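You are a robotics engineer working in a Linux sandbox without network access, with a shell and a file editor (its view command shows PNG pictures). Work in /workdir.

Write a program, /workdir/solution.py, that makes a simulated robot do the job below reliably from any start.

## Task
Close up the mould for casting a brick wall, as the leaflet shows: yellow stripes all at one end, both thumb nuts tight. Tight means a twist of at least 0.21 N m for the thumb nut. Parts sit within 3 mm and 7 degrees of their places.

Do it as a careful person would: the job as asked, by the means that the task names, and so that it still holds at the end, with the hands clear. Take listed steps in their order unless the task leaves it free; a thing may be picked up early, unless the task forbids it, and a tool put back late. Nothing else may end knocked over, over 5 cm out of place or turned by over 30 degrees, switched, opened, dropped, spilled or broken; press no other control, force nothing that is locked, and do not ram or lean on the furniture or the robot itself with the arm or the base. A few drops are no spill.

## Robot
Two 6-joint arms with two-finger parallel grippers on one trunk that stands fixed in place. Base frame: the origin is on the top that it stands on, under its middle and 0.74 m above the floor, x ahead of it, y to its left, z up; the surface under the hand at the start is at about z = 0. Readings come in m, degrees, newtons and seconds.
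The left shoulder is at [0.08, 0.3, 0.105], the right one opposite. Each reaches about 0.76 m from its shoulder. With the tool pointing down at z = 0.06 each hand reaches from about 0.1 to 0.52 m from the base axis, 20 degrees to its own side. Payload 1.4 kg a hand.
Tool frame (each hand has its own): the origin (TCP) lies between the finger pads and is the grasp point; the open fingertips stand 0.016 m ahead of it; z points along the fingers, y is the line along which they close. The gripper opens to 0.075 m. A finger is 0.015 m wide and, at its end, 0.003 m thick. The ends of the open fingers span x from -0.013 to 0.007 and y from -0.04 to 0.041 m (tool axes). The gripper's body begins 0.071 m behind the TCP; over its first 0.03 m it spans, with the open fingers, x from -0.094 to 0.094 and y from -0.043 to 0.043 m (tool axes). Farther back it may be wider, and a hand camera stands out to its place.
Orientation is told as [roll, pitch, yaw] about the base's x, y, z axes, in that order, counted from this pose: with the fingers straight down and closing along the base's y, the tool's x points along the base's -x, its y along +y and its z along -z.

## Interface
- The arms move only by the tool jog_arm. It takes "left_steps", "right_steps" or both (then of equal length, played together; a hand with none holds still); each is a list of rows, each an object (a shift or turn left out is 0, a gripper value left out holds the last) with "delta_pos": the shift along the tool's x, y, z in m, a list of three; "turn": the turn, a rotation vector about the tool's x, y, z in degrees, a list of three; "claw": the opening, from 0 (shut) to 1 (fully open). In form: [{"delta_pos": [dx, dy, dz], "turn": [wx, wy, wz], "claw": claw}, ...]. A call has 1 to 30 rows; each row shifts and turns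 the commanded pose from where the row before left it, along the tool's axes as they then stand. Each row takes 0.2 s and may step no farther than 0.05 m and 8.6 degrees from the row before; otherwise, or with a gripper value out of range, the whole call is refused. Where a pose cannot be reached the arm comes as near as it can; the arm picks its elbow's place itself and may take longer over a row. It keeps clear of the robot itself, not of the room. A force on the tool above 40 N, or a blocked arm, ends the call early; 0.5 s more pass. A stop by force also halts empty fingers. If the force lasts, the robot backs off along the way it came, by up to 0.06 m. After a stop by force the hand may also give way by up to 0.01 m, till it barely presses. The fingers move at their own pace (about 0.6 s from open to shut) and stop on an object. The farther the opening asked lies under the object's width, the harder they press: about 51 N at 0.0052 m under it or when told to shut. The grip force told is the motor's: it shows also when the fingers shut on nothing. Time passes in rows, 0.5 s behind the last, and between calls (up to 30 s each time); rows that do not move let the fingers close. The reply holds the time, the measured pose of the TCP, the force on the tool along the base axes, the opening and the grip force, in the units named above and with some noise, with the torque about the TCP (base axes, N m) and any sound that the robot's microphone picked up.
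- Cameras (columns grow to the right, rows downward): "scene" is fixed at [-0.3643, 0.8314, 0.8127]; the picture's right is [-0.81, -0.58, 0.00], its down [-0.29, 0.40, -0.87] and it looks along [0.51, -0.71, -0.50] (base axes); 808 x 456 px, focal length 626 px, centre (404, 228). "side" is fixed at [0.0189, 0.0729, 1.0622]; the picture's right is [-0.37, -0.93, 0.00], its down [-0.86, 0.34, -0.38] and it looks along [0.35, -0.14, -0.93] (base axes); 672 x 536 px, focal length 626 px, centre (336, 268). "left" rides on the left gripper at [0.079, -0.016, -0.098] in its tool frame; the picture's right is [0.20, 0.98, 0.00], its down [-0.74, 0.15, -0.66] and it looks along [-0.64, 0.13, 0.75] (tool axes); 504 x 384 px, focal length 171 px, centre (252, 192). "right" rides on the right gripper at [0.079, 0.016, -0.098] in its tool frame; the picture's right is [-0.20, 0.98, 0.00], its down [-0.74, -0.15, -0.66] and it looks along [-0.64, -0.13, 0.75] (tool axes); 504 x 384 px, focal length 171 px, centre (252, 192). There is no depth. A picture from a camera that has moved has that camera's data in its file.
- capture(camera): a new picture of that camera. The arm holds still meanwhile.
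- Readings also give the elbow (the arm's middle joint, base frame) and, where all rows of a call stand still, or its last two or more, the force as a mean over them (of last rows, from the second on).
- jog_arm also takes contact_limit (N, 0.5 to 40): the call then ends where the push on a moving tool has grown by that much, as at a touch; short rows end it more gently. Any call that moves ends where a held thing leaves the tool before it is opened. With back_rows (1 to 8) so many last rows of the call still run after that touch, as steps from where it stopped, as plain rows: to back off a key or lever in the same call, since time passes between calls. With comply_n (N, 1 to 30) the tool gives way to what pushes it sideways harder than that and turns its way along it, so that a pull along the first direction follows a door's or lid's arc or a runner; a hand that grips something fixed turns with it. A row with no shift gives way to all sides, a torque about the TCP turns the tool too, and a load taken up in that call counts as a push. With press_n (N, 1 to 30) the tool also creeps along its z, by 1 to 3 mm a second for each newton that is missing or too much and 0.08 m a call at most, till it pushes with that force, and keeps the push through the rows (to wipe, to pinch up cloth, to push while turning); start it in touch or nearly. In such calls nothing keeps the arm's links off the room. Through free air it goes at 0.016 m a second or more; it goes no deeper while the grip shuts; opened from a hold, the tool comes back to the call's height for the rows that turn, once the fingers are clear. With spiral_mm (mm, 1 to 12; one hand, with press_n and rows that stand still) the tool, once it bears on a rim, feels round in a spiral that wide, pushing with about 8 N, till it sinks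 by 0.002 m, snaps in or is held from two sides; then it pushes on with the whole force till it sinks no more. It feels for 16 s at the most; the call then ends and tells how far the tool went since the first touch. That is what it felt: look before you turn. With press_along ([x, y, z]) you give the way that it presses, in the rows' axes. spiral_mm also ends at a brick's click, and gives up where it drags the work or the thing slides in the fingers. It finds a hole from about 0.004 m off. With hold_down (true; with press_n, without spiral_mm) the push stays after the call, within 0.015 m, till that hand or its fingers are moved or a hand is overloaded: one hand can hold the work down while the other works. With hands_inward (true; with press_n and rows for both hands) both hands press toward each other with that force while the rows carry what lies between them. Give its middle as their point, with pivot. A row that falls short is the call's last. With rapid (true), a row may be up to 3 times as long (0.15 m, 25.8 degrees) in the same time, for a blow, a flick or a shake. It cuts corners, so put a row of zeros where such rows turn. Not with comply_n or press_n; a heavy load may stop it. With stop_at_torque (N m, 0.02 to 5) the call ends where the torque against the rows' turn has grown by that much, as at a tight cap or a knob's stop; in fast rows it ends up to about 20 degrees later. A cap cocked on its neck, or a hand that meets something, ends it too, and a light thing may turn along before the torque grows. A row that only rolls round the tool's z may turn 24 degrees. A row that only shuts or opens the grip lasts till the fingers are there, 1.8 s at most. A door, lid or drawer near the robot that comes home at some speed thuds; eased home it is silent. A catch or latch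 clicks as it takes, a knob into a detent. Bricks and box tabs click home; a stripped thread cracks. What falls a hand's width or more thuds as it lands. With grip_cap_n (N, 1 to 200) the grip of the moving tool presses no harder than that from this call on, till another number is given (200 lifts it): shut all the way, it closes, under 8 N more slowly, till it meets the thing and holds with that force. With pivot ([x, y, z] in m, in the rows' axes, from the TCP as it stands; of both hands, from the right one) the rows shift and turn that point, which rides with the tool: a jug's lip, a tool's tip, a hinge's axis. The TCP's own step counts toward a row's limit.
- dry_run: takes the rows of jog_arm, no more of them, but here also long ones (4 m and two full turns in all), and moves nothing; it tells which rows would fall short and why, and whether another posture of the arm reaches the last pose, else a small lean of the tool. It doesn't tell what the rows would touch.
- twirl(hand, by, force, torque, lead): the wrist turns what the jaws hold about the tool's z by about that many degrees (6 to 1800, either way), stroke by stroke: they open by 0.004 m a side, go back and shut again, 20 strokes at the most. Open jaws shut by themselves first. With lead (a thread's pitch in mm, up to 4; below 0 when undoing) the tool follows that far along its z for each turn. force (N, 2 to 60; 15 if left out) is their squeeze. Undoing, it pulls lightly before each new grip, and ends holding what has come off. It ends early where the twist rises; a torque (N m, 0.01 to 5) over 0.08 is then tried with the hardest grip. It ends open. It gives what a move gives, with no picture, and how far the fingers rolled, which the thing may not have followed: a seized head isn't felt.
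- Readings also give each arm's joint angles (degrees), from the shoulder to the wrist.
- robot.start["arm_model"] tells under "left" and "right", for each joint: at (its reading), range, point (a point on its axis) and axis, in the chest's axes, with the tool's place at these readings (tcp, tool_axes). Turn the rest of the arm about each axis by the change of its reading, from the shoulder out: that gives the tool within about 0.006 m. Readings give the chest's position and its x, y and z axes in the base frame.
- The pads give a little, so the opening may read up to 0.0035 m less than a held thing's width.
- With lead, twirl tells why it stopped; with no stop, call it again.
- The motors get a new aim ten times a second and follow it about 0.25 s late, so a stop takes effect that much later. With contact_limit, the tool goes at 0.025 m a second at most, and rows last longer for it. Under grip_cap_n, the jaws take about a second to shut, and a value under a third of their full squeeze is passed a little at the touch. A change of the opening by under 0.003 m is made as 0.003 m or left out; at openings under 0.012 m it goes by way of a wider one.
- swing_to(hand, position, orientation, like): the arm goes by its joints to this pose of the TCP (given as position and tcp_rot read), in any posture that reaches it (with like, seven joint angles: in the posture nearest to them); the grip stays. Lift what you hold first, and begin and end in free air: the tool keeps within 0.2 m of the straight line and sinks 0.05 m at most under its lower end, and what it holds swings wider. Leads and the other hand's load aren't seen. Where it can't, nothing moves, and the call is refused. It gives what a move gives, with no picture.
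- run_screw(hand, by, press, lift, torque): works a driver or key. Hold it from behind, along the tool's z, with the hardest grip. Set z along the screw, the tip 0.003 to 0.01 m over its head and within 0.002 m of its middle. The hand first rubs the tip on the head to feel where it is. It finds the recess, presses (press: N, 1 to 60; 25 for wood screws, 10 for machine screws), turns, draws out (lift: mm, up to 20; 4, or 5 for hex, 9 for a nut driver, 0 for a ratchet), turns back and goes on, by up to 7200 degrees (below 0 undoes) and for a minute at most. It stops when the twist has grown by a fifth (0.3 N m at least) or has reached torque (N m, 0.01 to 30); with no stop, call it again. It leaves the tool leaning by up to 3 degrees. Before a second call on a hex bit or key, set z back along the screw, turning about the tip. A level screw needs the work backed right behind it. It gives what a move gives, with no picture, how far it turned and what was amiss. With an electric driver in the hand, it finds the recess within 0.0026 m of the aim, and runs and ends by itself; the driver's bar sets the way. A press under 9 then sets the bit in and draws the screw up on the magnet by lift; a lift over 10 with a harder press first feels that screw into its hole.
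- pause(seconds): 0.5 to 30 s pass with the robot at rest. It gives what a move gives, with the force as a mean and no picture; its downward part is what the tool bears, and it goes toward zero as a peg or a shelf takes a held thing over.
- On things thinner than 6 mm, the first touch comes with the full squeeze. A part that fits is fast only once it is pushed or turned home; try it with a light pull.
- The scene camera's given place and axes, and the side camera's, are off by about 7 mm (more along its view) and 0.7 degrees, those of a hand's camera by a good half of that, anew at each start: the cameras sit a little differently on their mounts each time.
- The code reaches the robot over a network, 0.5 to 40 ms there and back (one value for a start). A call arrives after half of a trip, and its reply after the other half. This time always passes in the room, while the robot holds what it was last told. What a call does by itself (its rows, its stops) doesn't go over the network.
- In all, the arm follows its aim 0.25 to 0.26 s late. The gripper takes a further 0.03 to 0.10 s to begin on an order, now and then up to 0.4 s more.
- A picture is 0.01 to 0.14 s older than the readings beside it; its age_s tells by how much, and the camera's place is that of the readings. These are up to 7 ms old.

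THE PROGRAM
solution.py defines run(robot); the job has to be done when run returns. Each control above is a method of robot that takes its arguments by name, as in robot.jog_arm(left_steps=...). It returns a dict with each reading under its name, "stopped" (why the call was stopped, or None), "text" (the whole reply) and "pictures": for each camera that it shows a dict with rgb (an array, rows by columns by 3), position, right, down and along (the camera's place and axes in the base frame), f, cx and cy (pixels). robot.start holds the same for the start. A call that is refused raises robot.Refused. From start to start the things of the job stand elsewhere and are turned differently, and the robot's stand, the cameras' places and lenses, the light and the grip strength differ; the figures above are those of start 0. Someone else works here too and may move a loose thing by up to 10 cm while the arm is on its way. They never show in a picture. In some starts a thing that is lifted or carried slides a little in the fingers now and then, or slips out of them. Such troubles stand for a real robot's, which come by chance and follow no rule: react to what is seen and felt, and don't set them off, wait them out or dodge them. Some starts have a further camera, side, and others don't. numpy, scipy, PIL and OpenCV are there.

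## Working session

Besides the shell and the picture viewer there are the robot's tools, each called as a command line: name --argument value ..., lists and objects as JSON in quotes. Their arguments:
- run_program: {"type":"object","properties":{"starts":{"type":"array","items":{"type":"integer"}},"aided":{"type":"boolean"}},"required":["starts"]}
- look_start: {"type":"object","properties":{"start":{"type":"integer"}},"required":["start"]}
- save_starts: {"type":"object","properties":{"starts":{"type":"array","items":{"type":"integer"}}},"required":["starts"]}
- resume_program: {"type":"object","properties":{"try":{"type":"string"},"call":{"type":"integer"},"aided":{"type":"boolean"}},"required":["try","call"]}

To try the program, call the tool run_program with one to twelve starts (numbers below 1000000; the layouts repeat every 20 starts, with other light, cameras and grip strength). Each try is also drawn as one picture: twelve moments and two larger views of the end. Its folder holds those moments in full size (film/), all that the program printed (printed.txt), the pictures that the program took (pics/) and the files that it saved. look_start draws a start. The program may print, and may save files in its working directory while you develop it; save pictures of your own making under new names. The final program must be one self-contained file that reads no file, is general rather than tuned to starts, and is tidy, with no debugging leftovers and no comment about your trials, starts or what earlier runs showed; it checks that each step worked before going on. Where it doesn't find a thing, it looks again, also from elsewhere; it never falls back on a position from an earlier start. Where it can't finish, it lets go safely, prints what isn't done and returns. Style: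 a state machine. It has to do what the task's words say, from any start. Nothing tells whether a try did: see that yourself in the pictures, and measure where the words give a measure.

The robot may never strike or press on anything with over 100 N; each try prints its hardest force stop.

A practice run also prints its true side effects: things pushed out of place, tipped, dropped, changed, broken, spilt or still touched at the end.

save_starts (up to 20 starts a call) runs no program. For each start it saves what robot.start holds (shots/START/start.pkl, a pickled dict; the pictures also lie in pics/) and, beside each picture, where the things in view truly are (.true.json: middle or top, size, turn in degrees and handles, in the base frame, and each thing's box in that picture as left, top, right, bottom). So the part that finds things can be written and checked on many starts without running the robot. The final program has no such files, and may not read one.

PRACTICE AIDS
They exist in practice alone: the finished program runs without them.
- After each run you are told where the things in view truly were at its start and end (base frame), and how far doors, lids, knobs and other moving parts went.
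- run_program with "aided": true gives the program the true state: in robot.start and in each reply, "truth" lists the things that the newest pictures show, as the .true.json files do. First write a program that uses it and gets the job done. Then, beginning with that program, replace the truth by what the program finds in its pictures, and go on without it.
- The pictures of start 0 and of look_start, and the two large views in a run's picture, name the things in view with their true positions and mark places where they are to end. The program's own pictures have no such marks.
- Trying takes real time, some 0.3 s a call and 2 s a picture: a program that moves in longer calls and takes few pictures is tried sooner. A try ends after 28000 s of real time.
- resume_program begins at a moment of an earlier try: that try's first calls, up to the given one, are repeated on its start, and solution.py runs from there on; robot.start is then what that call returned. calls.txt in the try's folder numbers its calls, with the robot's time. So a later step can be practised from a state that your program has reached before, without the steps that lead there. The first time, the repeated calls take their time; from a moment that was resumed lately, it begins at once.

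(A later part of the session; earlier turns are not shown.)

```bash
cd /workdir; cat src/b_shapes.py
```

```text
from a_geometry import *


# ---------------------------------------------------------------------------
# Shapes of the parts. Sizes are given in mm from the middle of a part's foot;
# the yellow stripe lies at the -x end.
# ---------------------------------------------------------------------------

def oblong(length, width, z, x=0, y=0):
    corners = np.array([[1, 1, 0], [-1, 1, 0], [-1, -1, 0], [1, -1, 0]]) * [length / 2, width / 2, 0]
    return (corners + [x, y, z]) * MM


def circle(diameter, z, x=0, y=0, sides=24):
    angle = np.arange(sides) * 2 * np.pi / sides
    return (np.stack([np.cos(angle), np.sin(angle), 0 * angle], -1) * diameter / 2 + [x, y, z]) * MM


class Solid:
    """A convex solid between two level outlines."""

    def __init__(self, low, high, rims=(True, True)):
        self.low, self.high, self.rims = low, high, rims
        self.corners = np.vstack([low, high])
        self.round = len(low) > 4
        self.sides = unit(np.cross(np.roll(low, -1, 0) - low, high - low))
        self.normals = np.vstack([self.sides, -UP, UP])
        self.offsets = (self.normals * np.vstack([low, low[0], high[0]])).sum(1)
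        self.middle = (self.corners.max(0) + self.corners.min(0)) / 2
        self.half = (self.corners.max(0) - self.corners.min(0)) / 2

    def edges(self):
        """Each edge's ends, the normals beside it, and whether it shows only as an outline."""
        for i, side in enumerate(self.sides):
            yield self.low[i], self.high[i], side, self.sides[i - 1], self.round
            for ring, cap, sharp in zip((self.low, self.high), (-UP, UP), self.rims):
                if sharp:
                    yield ring[i], ring[(i + 1) % len(ring)], side, cap, False

    def hides(self, eye, points, margin=0.0):
        """Whether the solid, grown by the margin, stands between the eye and each point."""
        start = self.normals @ eye - self.offsets - margin
        rate = (points - eye) @ self.normals.T
        crossing = -start / np.where(np.abs(rate) < 1e-12, 1e-12, rate)
        enter = np.where(rate < 0, crossing, 0).max(-1)
        leave = np.where(rate >= 0, crossing, 1).min(-1)
        return enter < np.minimum(leave, 1)


def block(length, width, bottom, top, x=0, y=0, **more):
    return Solid(oblong(length, width, bottom, x, y), oblong(length, width, top, x, y), **more)


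def drum(lower, upper, bottom, top, x=0, y=0, **more):
    return Solid(circle(lower, bottom, x, y), circle(upper, top, x, y), **more)


@dataclass(eq=False)
class Kind:
    """One kind of part.

    lines are holes and marks in upward faces, period is the turn after which
    it looks the same (0 if round), and grip is the fingertips' height on it.
    """
    name: str
    colour: str
    count: int
    solids: list
    lines: list = field(default_factory=list)
    period: float = 2 * np.pi
    grip: float = 0.0
    stripe: float = 0.0
    rest: float = 0.0
    screens: list = None
    topples: bool = False

    def __post_init__(self):
        self.screens = self.screens or self.solids
        self.corners = np.vstack([solid.corners for solid in self.solids])
        self.size = np.ptp(self.corners, axis=0)
        self.middle = UP * self.size[2] / 2
        self.radius = norm(self.corners - self.middle).max()
        edges = [edge for solid in self.solids for edge in solid.edges()]
        edges += [(a, b, UP, UP, False) for line in self.lines for a, b in zip(line, np.roll(line, -1, 0))]
        rows = []
        for a, b, one, other, outline_only in edges:
            stops = spaced(a, b, 3 * MM if self.radius > 0.05 else 1.5 * MM)
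            rows += [np.r_[point, unit(b - a), one, other, outline_only] for point in (stops[1:] + stops[:-1]) / 2]
        self.edges = np.array(rows)


def core(name, colour, count, outline, period):
    body = Solid(outline(0, 0), outline(0, 22), rims=(True, False))
    return Kind(name, colour, count, [body, Solid(outline(0, 22), outline(4, 25), rims=(True, False))],
                period=period, grip=12 * MM, topples=True)


STUDS = (-96, 96)
WINDOWS, DOORWAY, VENT_HOLE = ((-36, 4), (20, 4)), (-8, -3), (43, 6)
GATE, AIR_HOLES = (-58, 0), ((60, -14), (60, 14))


def core_holes(z):
    return [oblong(17.2, 17.2, z, *WINDOWS[0]), oblong(17.2, 17.2, z, *WINDOWS[1]),
            oblong(17.2, 29.2, z, *DOORWAY), circle(14.2, z, *VENT_HOLE)]


BASE = Kind("base", "steel", 1, [block(236, 84, 0, 12)] + [drum(8, 8, 12, 80, x, rims=(False, False)) for x in STUDS],
            [oblong(8, 80, 12, -112)], stripe=-112 * MM)
LOWER = Kind("lower mould half", "pink", 1, [block(150, 56, 0, 18)], [oblong(132, 42, 18)] + core_holes(12),
             grip=5 * MM, stripe=-70 * MM,
             screens=[block(150, 56, 0, 12)] + [block(150, 7, 12, 18, 0, y) for y in (-24.5, 24.5)]
             + [block(9, 56, 12, 18, x) for x in (-70.5, 70.5)])
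UPPER = Kind("upper mould half", "blue", 1, [block(150, 56, 0, 16)],
             core_holes(16) + [circle(5.6, 16, *at) for at in (GATE, *AIR_HOLES)], grip=4 * MM, stripe=-70.5 * MM)
PLATE = Kind("clamp plate", "wood", 1, [block(224, 54, 0, 10)],
             [circle(9.2, 10, x) for x in STUDS] + [circle(10.4, 10, *GATE)] + [circle(8.6, 10, *at) for at in AIR_HOLES],
             grip=2 * MM, stripe=-108 * MM, rest=10 * MM)
WINDOW = core("window core", "white", 2, lambda less, z: oblong(16 - less, 16 - less, z), np.pi / 2)
DOOR = core("door core", "green", 1, lambda less, z: oblong(16 - less, 28 - less, z), np.pi)
VENT = core("vent core", "orange", 1, lambda less, z: circle(13 - less, z), 0)
COLLAR = Kind("collar", "black", 2, [drum(22, 22, 0, 10)], [circle(9.2, 10)], period=0, grip=2 * MM)
NUT = Kind("thumb nut", "brass", 2, [drum(29.5, 29.5, 4, 15), drum(16, 16, 0, 4, rims=(True, False))],
           [circle(8.2, 15)], period=0, grip=5 * MM)
RISER = Kind("air riser", "mint", 2, [drum(12, 12, 8, 38), drum(7.4, 7.4, 0, 8, rims=(True, False))],
             [circle(6.6, 38)], period=0, grip=21 * MM, topples=True)
CUP = Kind("pouring cup", "red", 1, [drum(28, 28, 23, 36, rims=(False, True)), drum(12, 28, 7, 23, rims=(False, False)),
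                                     drum(9, 9, 0, 7, rims=(True, False))], [circle(25, 36)],
           period=0, grip=22 * MM, topples=True)
RACK = Kind("rack", "wood", 1, [block(139, 32, 0, 14)], period=np.pi)
LEAFLET = Kind("leaflet", "paper", 1, [Solid(oblong(2, 420, 0), oblong(2, 420, 262, 145))])
KINDS = (BASE, LOWER, UPPER, PLATE, WINDOW, DOOR, VENT, COLLAR, NUT, RISER, CUP)


@dataclass(eq=False)
class Thing:
    kind: Kind
    pose: np.ndarray

    @property
    def middle(self):
        return self.pose[:3, :3] @ self.kind.middle + self.pose[:3, 3]


# ---------------------------------------------------------------------------
# Shapes of the robot and of the room, for keeping clear of them.
# ---------------------------------------------------------------------------

# Slices through a finger: z, back edge, front edge and thickness in the tool's frame.
FINGER = np.array([[16, -5, 6, 3], [0, -15, 7, 8], [-20, -29, 9, 13], [-40, -46, 11, 20],
                   [-58, -94, 12, 26], [-71, -94, 12, 26]]) * MM


def beads(start, end, radius, gap=1.0):
    """Balls along a line, as rows of x, y, z and radius."""
    centres = spaced(start, end, radius * gap)
    return np.c_[centres, np.full(len(centres), radius)]


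def finger_beads():
    rows, z = [], FINGERTIP - 1.5 * MM
    while z > FINGER[-1, 0]:
        back, front, thickness = (np.interp(-z, -FINGER[:, 0], FINGER[:, k]) for k in (1, 2, 3))
        radius = thickness / 2
        rows.append(beads([back + radius * 0.8, radius, z], [front - radius * 0.8, radius, z], radius, 1.8))
        z -= max(radius * 1.3, 3 * MM)
    return np.vstack(rows)


FINGER_BEADS = finger_beads()
HAND_BEADS = np.vstack([beads([-0.078, y, -0.088], [-0.006, y, -0.088], 0.019) for y in (-0.03, 0, 0.03)]
                       + [beads([-0.044, 0, -0.11], [-0.044, 0, -0.17], 0.035),
                          beads([0, 0, -0.125], [0.07, 0, -0.125], 0.016)])
LINK_BEADS = {1: beads([0, 0, 0.14], [0, 0, UPPER_ARM - 0.05], 0.04),
              2: np.vstack([[0, 0, 0, 0.055], beads([0, 0, 0.05], [0, 0, FOREARM], 0.038)]),
              3: np.vstack([beads([0, 0, 0], [0, 0, WRIST], 0.038), beads([-0.068, 0, WRIST], [0, 0, WRIST], 0.042)])}


def hand_beads(side, opening):
    fingers = FINGER_BEADS + [0, opening / 2, 0, 0]
    camera = [0.088, 0.016 if side == "right" else -0.016, -0.107, 0.022]
    return np.vstack([fingers, fingers * [1, -1, 1, 1], HAND_BEADS, camera])


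def part_beads(kind):
    rows = []
    for solid in kind.solids:
        radius = solid.half.min()
        room = np.maximum(solid.half - radius * (1 if solid.round else 0.8), 0)
        axes = [spaced(-reach, reach, radius * 1.2) for reach in room]
        centres = np.stack(np.meshgrid(*axes), -1).reshape(-1, 3)
        if solid.round:
            centres[:, :2] = unit(centres[:, :2]) * np.minimum(norm(centres[:, :2]), room[0])[:, None]
        rows.append(np.c_[centres + solid.middle, np.full(len(centres), radius)])
    return np.vstack(rows)


def moved_beads(pose, balls):
    centres = carry(pose, balls[:, :3])
    return np.concatenate([centres, np.broadcast_to(balls[:, 3:], centres.shape[:-1] + (1,))], -1)


def hand_screens(opening):
    """What the hand hides from its own camera, as solids in the tool's frame."""
    solids = [block(110, 112, -200, -69, -42)]
    for sign in (-1, 1):
        slices = [oblong(front - back, thickness, z, (front + back) / 2, sign * (opening / MM + thickness) / 2)
                  for z, back, front, thickness in FINGER[:5] / MM + [0, 0, 0, 1]]
        slices.append(slices[-1] - UP * 0.013)
        solids += [Solid(low, high) for high, low in zip(slices, slices[1:])]
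    return solids


@dataclass
class Obstacle:
    """A box whose upright edges are rounded; half is its half size without the rounding."""
    pose: np.ndarray
    half: np.ndarray
    rounding: float = 0.0

    def distance(self, points):
        outside = np.abs((points - self.pose[:3, 3]) @ self.pose[:3, :3]) - self.half
        across = norm(np.maximum(outside[..., :2], 0)) - self.rounding
        return np.hypot(np.maximum(across, 0), np.maximum(outside[..., 2], 0))


def box(low, high, pose=np.eye(4)):
    low, high = np.array(low), np.array(high)
    return Obstacle(pose @ shift(*(low + high) / 2), (high - low) / 2)


def column(x, y, bottom, top, radius, pose=np.eye(4)):
    return Obstacle(pose @ shift(x, y, (bottom + top) / 2), UP * (top - bottom) / 2, radius)


def obstacles_of(thing):
    if thing.kind is LEAFLET:
        return [box([-0.003, -0.213, 0], [0.03, 0.213, 0.303], thing.pose @ LEAFLET_LEAN)]
    return [Obstacle(thing.pose @ shift(*solid.middle), solid.half * (UP if solid.round else 1),
                     solid.half[0] * solid.round) for solid in thing.kind.solids]


def robot_stand(stand):
    obstacles = [column(0, 0, 0, 0.05, 0.052, stand), column(0, 0, 0, 0.8, 0.036, stand)]
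    for x, y, _ in SHOULDER.values():
        obstacles += [box([x - 0.036, y - 0.1, 0], [x + 0.036, y + 0.1, 0.01], stand),
                      column(x, y, 0, 0.14, 0.058, stand)]
    return obstacles


# The world's origin is the near left crossing of the grid on the brown work mat.
GRID = 0.05
GRID_SPAN = np.array([[0, -12], [6, 0]]) * GRID
ANY_SPAN = np.array([[-9, -9], [9, 9]])
MAT_SPAN = np.array([[-0.015, -0.625], [0.315, 0.015]])
WORK_SPAN = np.array([[-0.28, -0.65], [0.40, 0.08]])
LEAFLET_LEAN = turn(1, 29 * DEG)
ROOM = [box([-1, -0.9, -1], [1, -0.665, 1]),
        box([0.1, 0.065, 0], [0.3, 0.6, 0.055]),
        box([0, 0.07, 0], [0.11, 0.6, 0.085]),
        box([0, 0.07, 0], [0.03, 0.7, 0.3], shift(0.31) @ LEAFLET_LEAN)]
ANY_LEAFLET = box([0, -0.6, 0], [0.1, 0.0, 0.3], shift(0.26) @ LEAFLET_LEAN)
ANY_PART = box([-0.3, -0.7, 0], [0.45, 0.6, 0.082])
```

```bash
cd /workdir; cat src/c_views.py
```

```text
from b_shapes import *


# ---------------------------------------------------------------------------
# Pictures, and where they were taken from, as told by the grid on the mat.
# ---------------------------------------------------------------------------

def camera_pose(picture):
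    left, _, right = np.linalg.svd(np.array([picture["right"], picture["down"], picture["along"]]).T)
    pose = shift(*picture["position"])
    pose[:3, :3] = left @ right
    return pose


def sample(image, pixels):
    """The image's values at the given pixels, interpolated."""
    places = np.asarray(pixels, np.float32).reshape(-1, 2)
    padded = np.resize(places, (len(places) // 1024 + 1, 1024, 2))
    values = cv2.remap(image, padded, None, cv2.INTER_LINEAR, borderMode=cv2.BORDER_CONSTANT)
    return values.reshape(-1, *image.shape[2:])[:len(places)].reshape(pixels.shape[:-1] + image.shape[2:])


def soft_weight(error, scale):
    return 1 / (1 + (error / scale) ** 2) ** 2


class View:
    """A picture with its camera's pose in the world."""

    def __init__(self, picture, pose):
        self.rgb = picture["rgb"]
        self.focal = picture["f"]
        self.centre = np.array([picture["cx"], picture["cy"]]) - 0.5
        self.pose = pose
        self.free = np.zeros(self.rgb.shape[:2], np.uint8)
        self.free[3:-3, 3:-3] = 1
        self.hand = None
        self.mat_colour = None

    @cached_property
    def logs(self):
        return np.log(cv2.GaussianBlur(self.rgb.astype(np.float32), (0, 0), 0.8) + 10)

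    @cached_property
    def lines(self):
        return thin_lines(self)

    @cached_property
    def gradient(self):
        """The change of each colour along the picture's two axes."""
        smooth = cv2.GaussianBlur(self.rgb.astype(np.float32), (0, 0), 0.6)
        return [cv2.Scharr(smooth, -1, dx, 1 - dx, scale=1 / 32) for dx in (1, 0)]

    @cached_property
    def grain(self):
        """Edge directions as doubled angles, of a length that tells how clear the edge is."""
        gx, gy = self.gradient
        doubled = np.dstack([(gx * gx - gy * gy).sum(-1), 2 * (gx * gy).sum(-1)])
        return cv2.GaussianBlur(doubled / (norm(doubled)[..., None] + 60), (0, 0), 0.7)

    @cached_property
    def tints(self):
        """Redness, blueness, lightness and lightness over the surroundings, all against the mat's."""
        red, green, blue = np.moveaxis(self.logs - self.mat_colour, -1, 0)
        light = (red + green + blue) / 3
        around = cv2.medianBlur(np.uint8(np.clip(light * 80 + 160, 0, 255)), 51) / 80 - 2
        return np.dstack([red - green, blue - green, light, light - around]).astype(np.float32)

    @property
    def eye(self):
        return self.pose[:3, 3]

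    def project(self, points):
        """The pixels of world points; those behind the camera fall far outside the picture."""
        local = (points - self.eye) @ self.pose[:3, :3]
        pixels = self.centre + self.focal * local[..., :2] / np.maximum(local[..., 2:], 0.005)
        return np.where(local[..., 2:] > 0.005, pixels, -1e4), local[..., 2]

    def rays(self, pixels):
        """The directions of pixels in the camera's frame."""
        return np.c_[(pixels - self.centre) / self.focal, np.ones(len(pixels))]

    def shows(self, pixels):
        return sample(self.free, pixels) == 1

    def outline(self, points):
        """The convex outline of points in the picture, in sixteenths of a pixel."""
        pixels, depth = self.project(points)
        return cv2.convexHull(np.int32(pixels[depth > 0.005] * 16)) if (depth > 0.005).sum() > 2 else None

    def paint(self, mask, points, value=0, margin=2):
        outline = self.outline(points)
        if outline is not None:
            cv2.fillConvexPoly(mask, outline, value, shift=4)
            cv2.polylines(mask, [outline], True, value, 2 * margin, shift=4)

    def add_hand(self, mount, opening, margin):
        """Mark the pixels that the camera's own hand covers with a 2."""
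        self.hand = inverse(mount), hand_screens(opening)
        mask = np.ones_like(self.free)
        for screen in self.hand[1]:
            self.paint(mask, carry(self.pose @ self.hand[0], screen.corners), 2, margin)
        self.free *= mask

    def slopes(self, points, normals):
        """How far each point's pixel moves along its normal as the point moves in the world."""
        local = (points - self.eye) @ self.pose[:3, :3]
        slope = np.c_[normals, -(normals * local[:, :2]).sum(1) / local[:, 2]] * (self.focal / local[:, 2:])
        return slope @ self.pose[:3, :3].T


def thin_lines(view):
    """Points on thin light lines over a plain brownish ground, with the lines' directions."""
    grey = np.log(cv2.GaussianBlur(view.rgb.astype(np.float32) @ np.float32([0.35, 0.5, 0.15]) + 8, (0, 0), 0.9))
    same, first, second = np.float32([[0, 1, 0], [-0.5, 0, 0.5], [1, -2, 1]])
    gx, gy, xx, yy, xy = (cv2.sepFilter2D(grey, -1, *kernels) for kernels in (
        (first, same), (same, first), (second, same), (same, second), (first, first)))
    bend = (xx + yy) / 2 - np.hypot((xx - yy) / 2, xy)
    angle = np.arctan2(-2 * xy, yy - xx) / 2
    normal = np.stack([np.cos(angle), np.sin(angle)], -1)
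    to_crest = normal * (-(gx * normal[..., 0] + gy * normal[..., 1]) / np.minimum(bend, -1e-6))[..., None]
    crest = (bend < -0.008) & (bend > -0.12) & (np.abs(to_crest).max(-1) < 0.55) & (view.free == 1)
    points, normal = np.argwhere(crest)[:, ::-1] + to_crest[crest], normal[crest]

    one, other = sample(view.logs, points + 3 * normal), sample(view.logs, points - 3 * normal)
    beside = np.maximum(sample(grey, points + 2.5 * normal), sample(grey, points - 2.5 * normal))
    keep = (np.abs(one - other).max(1) < 0.13) & (one.mean(1) > 3.9) & (sample(grey, points) - beside > 0.015)
    keep &= (one[:, 0] - one[:, 2] < 0.85) & (one[:, 0] > one[:, 1])
    points, normal = points[keep], normal[keep]
    if len(points) < 20:
        return points[:0], normal[:0]

    gaps, near = cKDTree(points).query(points, 14)
    offsets = points[near] - points[:, None]
    in_line = (gaps < 9) & (np.abs((normal[near] * normal[:, None]).sum(-1)) > 0.9)
    in_line &= np.abs((offsets * normal[:, None]).sum(-1)) < 2
    offsets = (offsets[..., 0] + 1j * offsets[..., 1]) * in_line
    offsets = (offsets - (offsets.sum(1) / in_line.sum(1))[:, None]) * in_line
    angle = np.angle((offsets ** 2).sum(1)) / 2
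    keep = in_line.sum(1) >= 7
    return points[keep], np.c_[np.cos(angle), np.sin(angle)][keep]


def square_up(view):
    """Correct a rough camera pose from the directions, the spacing and the phase of the grid lines."""
    points, tangents = view.lines
    rays = view.rays(points)
    downward = unit(rays) @ view.pose[2, :3] < -0.35
    rays, planes = rays[downward], unit(np.cross(rays, np.c_[tangents, 0 * points[:, 0]]))[downward]
    rotation, index = view.pose[:3, :3], np.arange(len(rays))
    for scale in (0.12, 0.08, 0.05, 0.04, 0.03, 0.02, 0.02, 0.02):
        normals = planes @ rotation.T
        along = np.abs(normals[:, :2]).argmin(1)
        error, slope = normals[index, along], np.cross(normals, np.eye(3)[along])
        weighted = slope.T * soft_weight(error, scale)
        step = np.linalg.solve(weighted @ slope + 0.5 * np.eye(3), -weighted @ error)
        rotation = Rotation.from_rotvec(step).as_matrix() @ rotation
    rays = rays @ rotation.T
    heights = view.eye[2] + np.arange(-0.03, 0.03, 0.0005)
    waves = []
    for axis in (0, 1):
        ray = rays[(np.abs(error) < 0.05) & (along != axis)]
        places = view.eye[axis] - np.outer(heights, ray[:, axis] / ray[:, 2])
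        waves.append(np.exp(2j * np.pi * places / GRID).sum(1))
    best = np.abs(waves).sum(0).argmax()
    view.pose = shift(*view.eye[:2] - np.angle(waves)[:, best] * GRID / (2 * np.pi), heights[best])
    view.pose[:3, :3] = rotation


def fit_to_grid(view, doubt, span, scales):
    """Refine the camera's pose, which is known to within doubt. True if the grid alone fixes it."""
    points, tangents = view.lines
    rays, index = view.rays(points), np.arange(len(points))
    normals = np.c_[-tangents[:, 1], tangents[:, 0]]
    total = np.zeros(6)
    for scale in scales:
        down = rays @ view.pose[:3, :3].T
        down[:, 2] = np.minimum(down[:, 2], -1e-3)
        spots = view.eye - down * (view.eye[2] / down[:, 2:])
        heading = tangents @ view.pose[:3, :2].T
        heading = np.abs(unit(heading - down * (heading[:, 2:] / down[:, 2:])))
        across = heading[:, :2].argmin(1)
        usable = (down[:, 2] < -0.1) & (heading[index, across] < 0.25)
        usable &= ((spots[:, :2] > span[0] - 0.01) & (spots[:, :2] < span[1] + 0.01)).all(1)
        spots[index, across] = np.round(spots[index, across] / GRID) * GRID
        error = ((view.project(spots)[0] - points) * normals).sum(1)
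        slope = view.slopes(spots, normals)
        slope = -np.c_[slope, np.cross(spots - view.eye, slope)]
        weighted = slope.T * usable * soft_weight(error, scale) / 0.6 ** 2
        knowledge = weighted @ slope
        step = np.linalg.solve(knowledge + np.diag(doubt ** -2), -weighted @ error - total / doubt ** 2)
        total += step
        view.pose = shift(*view.eye) @ motion(step) @ shift(*-view.eye) @ view.pose
    close = usable & (np.abs(error) < 0.6)
    if close.sum() > 100:
        view.mat_colour = np.median(sample(view.logs, (points + 3 * normals)[close]), 0)
    spread = np.sqrt(np.diag(np.linalg.inv(knowledge + np.eye(6))))
    return close.sum() > 250 and np.sqrt(np.mean(error[close] ** 2)) < 0.26 and spread[:3].max() < 1.3 * MM


def mat_offset(views):
    """By how many whole squares the views must move for the mat's border to be where it belongs."""
    (x0, y0), (x1, y1) = MAT_SPAN
    corners = np.array([[x0, y0, 0], [x1, y0, 0], [x1, y1, 0], [x0, y1, 0]])
    border, outward = [], []
    for a, b in zip(corners, np.roll(corners, -1, 0)):
        border.append(spaced(a, b, 0.005))
        outward.append(np.tile(np.cross(unit(b - a), UP) * 0.008, (len(border[-1]), 1)))
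    offsets = np.array(list(itertools.product(range(-5, 6), range(-10, 11), [0]))) * GRID
    border, outward = np.vstack(border) - offsets[:, None], np.vstack(outward)
    steps = []
    for view in views:
        inner, outer = view.project(border - outward)[0], view.project(border + outward)[0]
        step = sample(view.logs, outer) - sample(view.logs, inner)
        step = np.clip(step.mean(-1), -0.2, 0.3) * (np.ptp(step, axis=-1) < 0.25)
        steps.append(step * (view.shows(inner) & view.shows(outer) & (norm(outer - inner) > 3)))
    return offsets[np.sum(steps, (0, 2)).argmax()]
```

```bash
cd /workdir; cat src/d_arm.py; cat src/e_planning.py
```

```text
from c_views import *


# ---------------------------------------------------------------------------
# One arm: moving it, and learning from its pictures where it truly is.
# ---------------------------------------------------------------------------

class Trouble(Exception):
    """A step went wrong; the state machine decides what to try next."""


# What is learnt about an arm, and how large each error is likely to be.
FOOT, FOOT_TILT, ZEROS, SAG, CAMERA = slice(0, 3), slice(3, 5), slice(5, 11), slice(11, 15), slice(15, 21)
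ERROR_SIZES = np.r_[0.03, 0.03, 0.004, np.array([0.4, 1.2, 1, 0.7, 0.7, 2.5, 2, 2.5, 0.05, 0.05, 0.2, 0.2]) * DEG,
                    0.004, 0.003, 0.005, [0.4 * DEG] * 3]
USUAL_SAG = np.array([0.04, 0.0, 0.4, 1.15]) * DEG
CAMERA_DOUBT = np.r_[[0.7 * MM] * 3, [0.2 * DEG] * 3]


def gravity_torques(side, joints):
    """What the arm's own weight puts on its second to fifth joint."""
    frames = link_frames(side, joints)
    at = [frame[..., :3, 3] for frame in frames]
    ahead = frames[-1][..., :3, 2]
    weights = [(12.8, (at[1] + at[2]) / 2), (9.8, (at[2] + at[3]) / 2), (4.4, at[4]),
               (3.9, at[4] + 0.02 * ahead), (5.9, at[4] + 0.09 * ahead)]
    return np.stack([sum(weight * (np.cross(UP, centre - at[joint]) * frames[joint][..., :3, axis]).sum(-1)
                         for weight, centre in weights[joint - 1:])
                     for joint, axis in ((1, 1), (2, 1), (3, 1), (4, 0))], -1)


def eased(count):
    """Shares of a way, for rows that start and end gently."""
    ramp = np.minimum(np.minimum(np.arange(1, count + 1), np.arange(count, 0, -1)) - 0.4, 2.0)
    return np.cumsum(ramp) / ramp.sum()


class Arm:
    def __init__(self, robot, side):
        self.robot, self.side, self.reply = robot, side, robot.start
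        self.aim = self.reading
        self.claw = min(self.width / FULL_OPENING, 1.0)
        self.lens = robot.start["pictures"][side]
        self.told_mount = inverse(self.reading) @ camera_pose(self.lens)
        self.stand = np.eye(4)
        self.errors = np.zeros(len(ERROR_SIZES))
        self.sightings = []
        self.calibrated = False
        self.mat_colour = None
        self.held = None

    @property
    def reading(self):
        return read_pose(self.reply, self.side)

    @property
    def width(self):
        return self.reply[self.side + "_grip_width"]

    @property
    def force(self):
        return np.array(self.reply.get(self.side + "_mean force", self.reply[self.side + "_force"]))

    @property
    def joints(self):
        return self.true_joints(joints_for(self.side, self.reading), self.errors)

    @property
    def pose(self):
        return self.frames(self.joints)[-1]

    @property
    def mount(self):
        return self.told_mount @ motion(self.errors[CAMERA])

    @property
    def shoulder(self):
        return carry(self.root(self.errors), [SHOULDER[self.side]])[0]

    def root(self, errors):
        foot = SHOULDER[self.side] * [1, 1, 0]
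        return self.stand @ shift(*foot) @ motion(np.r_[errors[FOOT], errors[FOOT_TILT], 0]) @ shift(*-foot)

    def true_joints(self, joints, errors):
        joints = joints + errors[ZEROS]
        joints[..., 1:5] += (USUAL_SAG + errors[SAG]) * gravity_torques(self.side, joints)
        return joints

    def told_joints(self, joints):
        return 2 * joints - self.true_joints(joints - self.errors[ZEROS], self.errors) - self.errors[ZEROS]

    def frames(self, joints):
        root = self.root(self.errors)
        return [root @ frame for frame in link_frames(self.side, joints)]

    def joints_at(self, pose):
        return joints_for(self.side, inverse(self.root(self.errors)) @ pose)

    def room(self, joints):
        return joint_room(joints - self.errors[ZEROS])

    def told_pose(self, pose):
        joints = self.joints_at(pose)
        if self.room(joints).min() < -1 * DEG:
            raise Trouble(f"the {self.side} arm cannot reach that far")
        return tool_pose(self.side, self.told_joints(joints))

    def beads(self, joints, opening, load=None):
        """Balls that fill the arm, and the load (a thing in the tool's frame) if there is one."""
        frames, hand = self.frames(joints), hand_beads(self.side, opening)
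        if load:
            hand = np.vstack([hand, moved_beads(load.pose, part_beads(load.kind))])
        return np.concatenate([moved_beads(frames[-1], hand)]
                              + [moved_beads(frames[link], balls) for link, balls in LINK_BEADS.items()], -2)

    def play(self, poses, opening=None, pressing=False, **options):
        """Send told poses as rows. Unless pressing, the next rows start from where the tool came to rest."""
        if opening is not None:
            self.claw = float(np.clip(opening / FULL_OPENING, 0, 1))
        for first in range(0, len(poses), 30):
            chain = np.array([self.aim, *poses[first:first + 30]])
            rows = [{"delta_pos": step[:3].tolist(), "turn": (step[3:] / DEG).tolist(), "claw": self.claw}
                    for step in step_of(inverse(chain[:-1]) @ chain[1:])]
            self.reply = self.robot.jog_arm(**{self.side + "_steps": rows}, **options)
            self.aim = chain[-1] if pressing and not self.reply["stopped"] else self.reading
            if self.reply["stopped"]:
                break
        return self.reply["stopped"]

    def follow(self, way):
        """Move through true joint angles."""
        told = self.told_joints(np.vstack([spaced(a, b, 0.5 * DEG) for a, b in zip(way, way[1:])]))
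        poses = tool_pose(self.side, told)
        steps = step_of(inverse(poses[:-1]) @ poses[1:])
        rows = np.r_[0, np.cumsum(np.maximum(norm(steps[:, :3]) / 0.04, norm(steps[:, 3:]) / (7.5 * DEG)))]
        calls = int(rows[-1] // 27) + 1
        for call in range(calls):
            marks = (call + eased(int(np.ceil(rows[-1] / calls)) + 2)) * rows[-1] / calls
            joints = np.stack([np.interp(marks, rows, angle) for angle in told.T], -1)
            if self.play(tool_pose(self.side, joints), pressing=call < calls - 1):
                raise Trouble(f"the {self.side} arm was stopped on its way: {self.reply['stopped']}")

    def slide(self, pose, stride=0.012, **options):
        """Move in a straight line to a true pose."""
        end = self.told_pose(pose)
        step = step_of(inverse(self.aim) @ end)
        count = int(max(norm(step[:3]) / stride, norm(step[3:]) / (5 * DEG))) + 2
        return self.play(between(self.aim, end, eased(count)), **options)

    def set_fingers(self, opening, **options):
        return self.play([self.aim] * 3, opening, **options)

    def look(self):
        picture = self.robot.capture(camera=self.side)["pictures"][self.side]
        told = joints_for(self.side, camera_pose(picture) @ inverse(self.told_mount))
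        view = View(picture, self.camera_at(told, self.errors))
        view.add_hand(self.mount, self.width, 2 if self.calibrated else 8)
        view.arm, view.told, view.mat_colour = self, told, self.mat_colour
        self.place(view)
        return view

    def place(self, view):
        """Work out where the picture was taken, and remember it where the grid leaves no doubt."""
        view.pose = self.camera_at(view.told, self.errors)
        if len(view.lines[0]) < 40:
            return
        if self.calibrated:
            fixed = fit_to_grid(view, CAMERA_DOUBT, GRID_SPAN, (2, 1.5, 1, 0.7, 0.5, 0.4))
        else:
            square_up(view)
            fixed = fit_to_grid(view, 40 * CAMERA_DOUBT, ANY_SPAN, (3, 2, 1, 0.7, 0.5, 0.4, 0.4))
        if fixed and not self.held:
            self.sightings.append((view.told, view.pose))

    def camera_at(self, told, errors):
        tool = tool_pose(self.side, self.true_joints(told, errors))
        return self.root(errors) @ tool @ self.told_mount @ motion(errors[CAMERA])

    def calibrate(self):
        """Fit the arm's errors to the camera poses that the grid gave; return each pose's misfit."""
        told, seen = map(np.array, zip(*self.sightings))

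        def misfit(errors):
            model = self.camera_at(told, errors)
            gap = (model - seen)[:, :3, 3]
            gap[:, :2] = wrap(gap[:, :2], GRID)
            return np.c_[gap, step_of(model @ inverse(seen))[:, 3:]] / CAMERA_DOUBT

        for scale in (100, 30, 10, 5, 3, 3):
            error = misfit(self.errors)
            slope = np.stack([(misfit(self.errors + probe) - error).ravel() * 1e4
                              for probe in np.diag(ERROR_SIZES) * 1e-4], -1)
            weighted = slope.T * np.repeat(1 / (1 + np.mean(error ** 2, 1) / scale ** 2) ** 2, 6)
            step = np.linalg.solve(weighted @ slope + np.eye(len(self.errors)),
                                   -weighted @ error.ravel() - self.errors / ERROR_SIZES)
            self.errors = self.errors + step * ERROR_SIZES
        return np.sqrt(np.mean(misfit(self.errors) ** 2, 1))
from d_arm import *


# ---------------------------------------------------------------------------
# Finding free ways and places to look from.
# ---------------------------------------------------------------------------

WAY_MARGIN = 0.016
LINK_COUNT = sum(len(balls) for balls in LINK_BEADS.values())
UPPER_ARM_SHAPE = column(0, 0, -0.04, UPPER_ARM, 0.045)
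JOINT_COST = np.array([1.0, 1.0, 1.0, 0.5, 0.5, 0.25])


def clearance(balls, obstacles, limit=0.04, floor=0.0):
    """For each set of balls its least distance to the obstacles and to the table, up to the limit."""
    sets = balls.reshape(-1, *balls.shape[-2:])
    least = np.minimum((sets[..., 2] - sets[..., 3]).min(1) - floor, limit)
    for first in range(0, sets.shape[1], 32):
        centres, radii = sets[:, first:first + 32, :3], sets[:, first:first + 32, 3]
        middle = centres.mean(1)
        reach = (norm(centres - middle[:, None]) + radii).max(1)
        for obstacle in obstacles:
            near = np.flatnonzero(obstacle.distance(middle) - reach < least)
            if len(near):
                least[near] = np.minimum(least[near], (obstacle.distance(centres[near]) - radii[near]).min(1))
    return least.reshape(balls.shape[:-2])


def arm_clearance(arm, joints, balls, obstacles, limit=0.04):
    """The clearance of balls on the arm from the obstacles, and of those on the hand from the arm's own upper arm."""
    on_hand = carry(inverse(arm.frames(joints)[1]), balls[..., :-LINK_COUNT, :3])
    own = (UPPER_ARM_SHAPE.distance(on_hand) - balls[..., :-LINK_COUNT, 3]).min(-1)
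    return np.minimum(own, clearance(balls, obstacles, limit))


def hand_poses(arm, spots, lean=0.0, roll=0.0, side_lean=0.0):
    """Tool poses at the spots, leaning outward and sideways from straight down and rolled from the arm's heading."""
    heading = np.arctan2(*(spots - arm.shoulder)[..., 1::-1].T)
    return (flat(spots[..., 0], spots[..., 1], heading, spots[..., 2]) @ turn(1, -lean) @ turn(0, side_lean)
            @ POINT_DOWN @ turn(2, roll))


def high_poses(arm, count, random):
    """Joint angles that put the hand somewhere over the table."""
    heading, out = random.uniform(-2.2, 2.2, count), random.uniform(0.12, 0.55, count)
    spots = np.c_[arm.shoulder[:2] + out[:, None] * np.c_[np.cos(heading), np.sin(heading)],
                  random.uniform(0.06, 0.24, count)]
    angles = random.uniform([-20, -115, -22], [50, 115, 22], (count, 3)) * DEG
    joints = arm.joints_at(hand_poses(arm, spots, *angles.T))
    return joints[arm.room(joints) > 4 * DEG]


def free_way(arm, goal, obstacles, random, opening=None):
    """Joint angles to pass through on a free way to the goal, or None."""
    opening = arm.width if opening is None else opening
    ends = np.array([arm.joints, goal])
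    end_spots = arm.frames(ends)[-1][:, :3, 3]
    end_room = arm_clearance(arm, ends, arm.beads(ends, opening, arm.held), obstacles)

    def free(joints):
        from_ends = norm(arm.frames(joints)[-1][:, None, :3, 3] - end_spots)
        needed = np.minimum((end_room - 0.3 * np.abs(end_room) - MM + 0.2 * from_ends).min(1), WAY_MARGIN)
        return arm_clearance(arm, joints, arm.beads(joints, opening, arm.held), obstacles, WAY_MARGIN) >= needed

    if free(spaced(*ends, 2 * DEG)).all():
        return ends
    near_ends = np.repeat(ends, 80, 0) + random.normal(0, 1, (160, 6)) * np.array([7, 12, 10, 12, 5, 12]) * DEG
    along = spaced(*ends, 0.01)
    along = along[random.integers(len(along), size=160)] + random.normal(0, 14 * DEG, (160, 6)) - [0, 0.3, 0, 0, 0, 0]
    nodes = np.vstack([near_ends, along, high_poses(arm, 400, random)])
    nodes = nodes[arm.room(nodes) > 2 * DEG]
    nodes = np.vstack([ends, nodes[free(nodes)]])
    costs = norm((nodes[:, None] - nodes) * JOINT_COST)
    costs = costs + 0.15 * costs ** 2 + 0.1
    costs[0, 1] = costs[1, 0] = np.inf
    passed = set()
    for _ in range(150):
        lengths, before = dijkstra(costs, indices=1, return_predecessors=True)
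        if np.isinf(lengths[0]):
            break
        chain = [0]
        while chain[-1] != 1:
            chain.append(before[chain[-1]])
        for a, b in zip(chain, chain[1:]):
            if (a, b) not in passed and not free(spaced(nodes[a], nodes[b], 2 * DEG)).all():
                costs[a, b] = costs[b, a] = np.inf
                break
            passed.add((a, b))
        else:
            return nodes[chain]
    return None


def sharpness(arm, joints, spots, opening):
    """How many pixels a millimetre at each spot would get from each posture; 0 where the picture misses it."""
    view = View(arm.lens, arm.mount)
    view.add_hand(arm.mount, opening, 10)
    view.free[:12] = view.free[:, :12] = view.free[:, -12:] = 0
    tools = arm.frames(joints)[-1]
    pixels, depth = view.project(carry(inverse(tools), spots))
    to_eye = (tools @ arm.mount)[:, None, :3, 3] - spots
    return view.shows(pixels) * view.focal * MM / norm(to_eye) * np.sqrt(np.maximum(unit(to_eye)[..., 2], 0))
```

```bash
cd /workdir; cat src/f_finding.py
```

```text
from e_planning import *


# ---------------------------------------------------------------------------
# Finding the parts: colour says roughly where, edges say exactly.
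# ---------------------------------------------------------------------------

# Ranges of redness, blueness, lightness and lightness over the surroundings.
ANY = (-9, 9)
COLOURS = {"steel": ((-0.25, -0.03), (0.09, 0.27), (-0.4, 9), ANY),
           "pink": ((0.17, 0.7), (0.02, 0.35), (-1.0, 9), ANY),
           "blue": ((-9, -0.15), (0.23, 9), ANY, ANY),
           "wood": ((-0.02, 0.3), (-0.6, -0.11), (-0.15, 9), ANY),
           "yellow": ((-0.1, 0.2), (-9, -0.45), (-0.25, 9), ANY),
           "white": ((-0.22, 0.0), (0.02, 0.22), (0.15, 9), (0.1, 9)),
           "green": ((-9, -0.25), (-9, -0.1), ANY, ANY),
           "orange": ((0.33, 1.0), (-9, -0.33), ANY, ANY),
           "black": ((-0.15, 0.35), (-0.14, 0.25), (-9, -0.35), (-9, -0.25)),
           "brass": ((0.0, 0.42), (-9, -0.6), (-9, 0.1), ANY),
           "mint": ((-0.45, -0.17), (-0.17, 0.2), ANY, ANY),
           "red": ((0.7, 9), (-0.4, 9), ANY, ANY),
           "paper": ((-0.2, 0.05), (0.0, 0.25), (0.2, 9), ANY)}
ON_TABLE = np.array([0.01, 0.01, 1e-5, 1e-4, 1e-4, 0.3])


def coloured(view, colour, pixels):
    low, high = np.array(COLOURS[colour], np.float32).T
    tints = sample(view.tints, pixels)
    return np.clip(np.minimum(tints - low, high - tints).min(-1) / 0.06 + 0.5, 0, 1)


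def unhidden(view, points, things, margin=1.0 * MM):
    """Which points are in the picture, and behind neither the hand nor one of the things."""
    mask = sample(view.free, np.round(view.project(points)[0]))
    seen = mask > 0
    screens = [(thing.pose, thing.kind.screens, margin) for thing in things
               if norm(thing.middle - points.mean(0)) < thing.kind.radius + 0.2]
    if (mask == 2).any():
        screens.append((view.pose @ view.hand[0], view.hand[1], 1.2 * MM))
    for pose, solids, grown in screens:
        local = carry(inverse(pose), np.vstack([view.eye, points]))
        for solid in solids:
            seen &= ~solid.hides(local[0], local[1:], grown)
    return seen


def edges_facing(view, thing):
    """Points on the thing's edges that face the camera, and the edges' normals in the picture."""
    edges, eye = thing.kind.edges, carry(inverse(thing.pose), [view.eye])[0]
    one, other = (((eye - edges[:, :3]) * edges[:, k:k + 3]).sum(1) > 0 for k in (6, 9))
    edges = edges[np.where(edges[:, 12] > 0, one != other, one | other)]
    for solid in thing.kind.screens:
        edges = edges[~solid.hides(eye, edges[:, :3], -0.3 * MM)]
    points = carry(thing.pose, edges[:, :3])
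    along = view.project(points + edges[:, 3:6] @ thing.pose[:3, :3].T * MM)[0] - view.project(points)[0]
    return points, unit(along) @ [[0, 1], [-1, 0]], norm(along)


def seen_edges(view, thing, others):
    """The edge points that the picture shows, each with its normal and its worth for a fit."""
    points, normals, length = edges_facing(view, thing)
    seen = unhidden(view, points, [other for other in others if other is not thing])
    points, normals, length = points[seen], normals[seen], length[seen]
    pixels = view.project(points)[0]
    crowded = np.zeros(len(points), bool)
    a, b = cKDTree(pixels).query_pairs(3.0, output_type="ndarray").T
    side_by_side = (np.abs((normals[a] * normals[b]).sum(1)) > 0.9) & (norm(points[a] - points[b]) > 1.6 * MM)
    side_by_side &= np.abs(((pixels[a] - pixels[b]) * normals[a]).sum(1)) > 0.4 * norm(pixels[a] - pixels[b])
    crowded[a[side_by_side]] = crowded[b[side_by_side]] = True
    return points, normals, np.minimum(length, 1) * np.where(crowded, 0.15, 1)


def steps_across(view, pixels, normals, reach):
    """Where the colour steps along each normal, and how surely each place is an edge of that direction."""
    offsets = np.arange(-reach, reach + 0.01, 0.5)
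    gx, gy = (sample(part, pixels[:, None] + offsets[:, None] * normals[:, None]) for part in view.gradient)
    nx, ny = normals.T[..., None, None]
    across, along = norm(gx * nx + gy * ny), norm(gy * nx - gx * ny)[:, 1:-1]
    before, here, after = across[:, :-2], across[:, 1:-1], across[:, 2:]
    peak = (here >= before) & (here > after) & (here > 1.5 * along)
    places = offsets[1:-1] + 0.25 * (after - before) / np.maximum(2 * here - before - after, 1e-6)
    sure = peak * here ** 2 / (here ** 2 + 6.0 ** 2) * np.sqrt(here / (across.max(1, keepdims=True) + 1e-6))
    return np.where(peak, places, 99), sure


def fit(views, group, others, frame, doubt, scales=(2.5, 1.5, 1.0, 0.6, 0.5)):
    """Move a rigid group of things onto their edges in the pictures.

    doubt says how far it may shift and turn, in the given frame.
    Returns the share of the edges that were found, and the doubt that is left.
    """
    total, knowledge, found, expected = np.zeros(6), np.eye(6), 0, 0
    for round_, scale in enumerate(scales):
        if round_ % 3 == 0:
            sights = [(view, thing, carry(inverse(thing.pose), points), normals, worth)
                      for view in views for thing in group
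                      for points, normals, worth in [seen_edges(view, thing, [*others, *group])] if len(points)]
        knowledge, pull, found, expected = np.diag(doubt ** -2), -total / doubt ** 2, 0, 0
        for view, thing, points, normals, worth in sights:
            points = carry(thing.pose, points)
            places, sure = steps_across(view, view.project(points)[0], normals, 2 * scale + 1)
            weight = sure * soft_weight(places, scale)
            best = np.arange(len(points)), weight.argmax(1)
            slope = view.slopes(points, normals) @ frame[:3, :3]
            slope = np.c_[slope, np.cross(carry(inverse(frame), points), slope)]
            weighted = slope.T * weight[best] * worth / 0.5 ** 2
            knowledge, pull = knowledge + weighted @ slope, pull + weighted @ places[best]
            found += (np.minimum(2 * sure * soft_weight(places, 1.5), 1).max(1) * worth).sum()
            expected += worth.sum()
        step = np.linalg.solve(knowledge, pull) * (1.4 if round_ < len(scales) - 1 else 1)
        total += step
        for thing in group:
            thing.pose = frame @ motion(step) @ inverse(frame) @ thing.pose
    return found / (expected + 3), np.sqrt(np.diag(np.linalg.inv(knowledge)))


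def upper_points(kind):
    """Points well inside the thing's outline."""
    points = part_beads(kind)[:, :3]
    if kind.radius > 0.05:
        points = points[np.abs(points[:, 0]) < kind.size[0] / 2 - 0.018]
        return points[::len(points) // 40 + 1] * [1, 1, 0] + UP * kind.solids[0].high[0, 2]
    solid = kind.solids[0]
    return solid.middle + 0.65 * (solid.corners[::len(solid.low) // 4] - solid.middle)


def evidence(views, thing, others, shifts=np.zeros((1, 3))):
    """How well edges, colour and stripe agree with the thing at its pose and at shifted ones; each from 0 to 1."""
    kind = thing.kind
    patches = [(kind.colour, upper_points(kind))]
    if kind.stripe:
        patches.append(("yellow", spaced([kind.stripe, -0.02, 0], [kind.stripe, 0.02, 0], 0.005) + patches[0][1][0] * UP))
    sums, counts = np.zeros((3, len(shifts))), np.full((3, 1), 1e-6)
    for view in views:
        points, normals, length = edges_facing(view, thing)
        seen = np.flatnonzero(unhidden(view, points, others))
        seen = seen[::len(seen) // 120 + 1]
        doubled = np.c_[normals[:, 0] ** 2 - normals[:, 1] ** 2, 2 * normals.prod(1)] * np.minimum(length, 1)[:, None]
        sums[0] += (sample(view.grain, view.project(points[seen] + shifts[:, None])[0]) * doubled[seen]).sum((1, 2))
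        counts[0] += norm(doubled[seen]).sum() + 1
        for row, (colour, points) in enumerate(patches, 1):
            points = carry(thing.pose, points)
            points = points[unhidden(view, points, others)]
            sums[row] += coloured(view, colour, view.project(points + shifts[:, None])[0]).sum(1)
            counts[row] += len(points)
    return sums / counts


def merit(agreement):
    return agreement[0] + 0.3 * agreement[1] + 0.3 * agreement[2]


def nearest_views(views, spot, others, count):
    seeing = [view for view in views if unhidden(view, spot[None], others)[0]]
    return sorted(seeing, key=lambda view: norm(view.eye - spot) ** 1.5 / np.sqrt(view.eye[2]))[:count]


def square_of_shifts(reach, gap):
    steps = spaced(-reach, reach, gap)
    return np.array(list(itertools.product(steps, steps, [0])))


def search(views, kind, poses, others, reach):
    """The thing that best explains the pictures near one of the poses, and its merit."""
    shifts, trials = square_of_shifts(reach, max(reach / 5, 1.5 * MM)), []
    for pose in poses:
        merits = merit(evidence(views[:4], Thing(kind, pose), others, shifts))
        trials.append((merits.max(), shift(*shifts[merits.argmax()]) @ pose))
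    results = []
    for _, pose in sorted(trials, key=lambda trial: -trial[0])[:3]:
        thing = Thing(kind, pose)
        slide_to_edges(views, thing, others)
        results.append((merit(evidence(views, thing, others))[0], thing))
    return max(results, key=lambda result: result[0])[::-1]


def slide_to_edges(views, thing, others):
    """Fit a thing that lies on the table, where it can only slide and spin."""
    return fit(views, [thing], others, shift(*thing.middle), ON_TABLE)


def ways_to_lie(kind):
    """The poses that a thing can come to rest in with its middle over the origin; upright first."""
    turns = [np.eye(4)]
    if kind.topples:
        slope = 0.0
        if kind.period == 0:
            rims = norm(kind.corners[:, :2]), kind.corners[:, 2]
            angles = np.arange(0, 40) * DEG
            heights = [np.max(rims[0] * np.cos(a) - (rims[1] - 0.6 * kind.size[2]) * np.sin(a)) for a in angles]
            slope = angles[np.argmin(heights)]
        turns += [turn(1, np.pi / 2 - slope)] + [turn(0, np.pi / 2)] * (kind.period == np.pi)
    if kind in (NUT, CUP, RISER):
        turns.append(turn(1, np.pi))
    return [shift(*-carry(way, [kind.middle])[0, :2], kind.rest - carry(way, kind.corners)[:, 2].min()) @ way
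            for way in turns]


def poses_near(kind, spot, yaw):
    if kind.radius > 0.05:
        return flat(*spot[:2], yaw + np.array([-3, -1.5, 0, 1.5, 3]) * DEG, spot[2])
    poses = []
    for way in ways_to_lie(kind):
        span = (np.pi if kind.period else 2 * np.pi) if 0.1 < tilt_of(way) < 3 else kind.period
        poses += list(flat(*spot[:2], np.arange(0, span + 1e-3 * (span == 0), 15 * DEG)) @ way)
    return poses


def colour_map(views, colour, spots, others):
    """How much of the pictures' weight says that each spot has this colour."""
    votes, weights = np.zeros(spots.shape[:2]), np.zeros(spots.shape[:2])
    for view in views:
        free = view.free.copy()
        for thing in others:
            view.paint(free, carry(thing.pose, thing.kind.solids[0].corners), 0, 1)
        pixels, distance = view.project(spots)[0], norm(spots - view.eye)
        weight = (sample(free, pixels) == 1) * view.eye[2] * 0.2 ** 2 / distance ** 3
        votes += weight * coloured(view, colour, pixels)
        weights += weight
    return np.float32(votes / (weights + 0.03))


def footprint_filter(length, width, x, yaw, gap, radius):
    """Weights that favour a colour on an oblong and not round it."""
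    steps = np.arange(-round(radius / gap), round(radius / gap) + 1) * gap
    along = steps[:, None] * np.cos(yaw) + steps * np.sin(yaw) - x
    across = steps * np.cos(yaw) - steps[:, None] * np.sin(yaw)
    outside = np.maximum(np.abs(along) - length / 2, np.abs(across) - width / 2)
    inside, ring = outside < 0, (outside > 0.002) & (outside < 0.012)
    return np.float32(inside / inside.sum() - 0.8 * ring / ring.sum())


def likely_places(views, kind, others, span, height):
    """Places and yaws where the colour suggests a thing of this kind, the likeliest first."""
    large = kind.radius > 0.05
    gap = 3 * MM if large else 2 * MM
    x, y = (np.arange(low, high, gap) for low, high in span.T)
    spots = np.stack(np.broadcast_arrays(x[:, None], y, height), -1)
    body = colour_map(views, kind.colour, spots, others)
    stripe = colour_map(views, "yellow", spots, others) if kind.stripe else None
    yaws = np.arange(0, kind.period, 4 * DEG) if large else [0]
    length, width = kind.size[:2] if large else [0.85 * kind.size[0]] * 2
    scores = []
    for yaw in yaws:
        shape = yaw, gap, kind.radius + 0.014
        scores.append(cv2.filter2D(body, -1, footprint_filter(length, width, 0, *shape), borderType=0))
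        if kind.stripe:
            scores[-1] += 0.7 * cv2.filter2D(stripe, -1, footprint_filter(0.008, width, kind.stripe, *shape), borderType=0)
    best, which = np.max(scores, 0), np.argmax(scores, 0)
    while best.max() > 0.06:
        at = np.unravel_index(best.argmax(), best.shape)
        yield spots[at] * [1, 1, 0], yaws[which[at]], best[at]
        best[norm(spots - spots[at]) < 0.018] = 0


def find(views, kind, others, count, span=WORK_SPAN):
    """Up to so many things of a kind that the pictures show besides the others, with their merits."""
    height = kind.rest + kind.solids[0].high[0, 2] if kind.radius > 0.05 or kind is WINDOW else 0.6 * kind.size[2]
    results = []
    for spot, yaw, score in itertools.islice(likely_places(views, kind, others, span, height), 3 + 3 * count):
        close = nearest_views(views, spot + UP * height, others, 7)
        if close:
            large = kind.radius > 0.05
            results.append((*search(close, kind, poses_near(kind, spot + UP * kind.rest, yaw), others, 0.0075), score))
    chosen = []
    for thing, worth, score in sorted(results, key=lambda result: -result[1]):
        if all(norm(thing.middle - other.middle) > 0.015 for other, *_ in chosen):
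            chosen.append((thing, worth, score))
    return chosen
```

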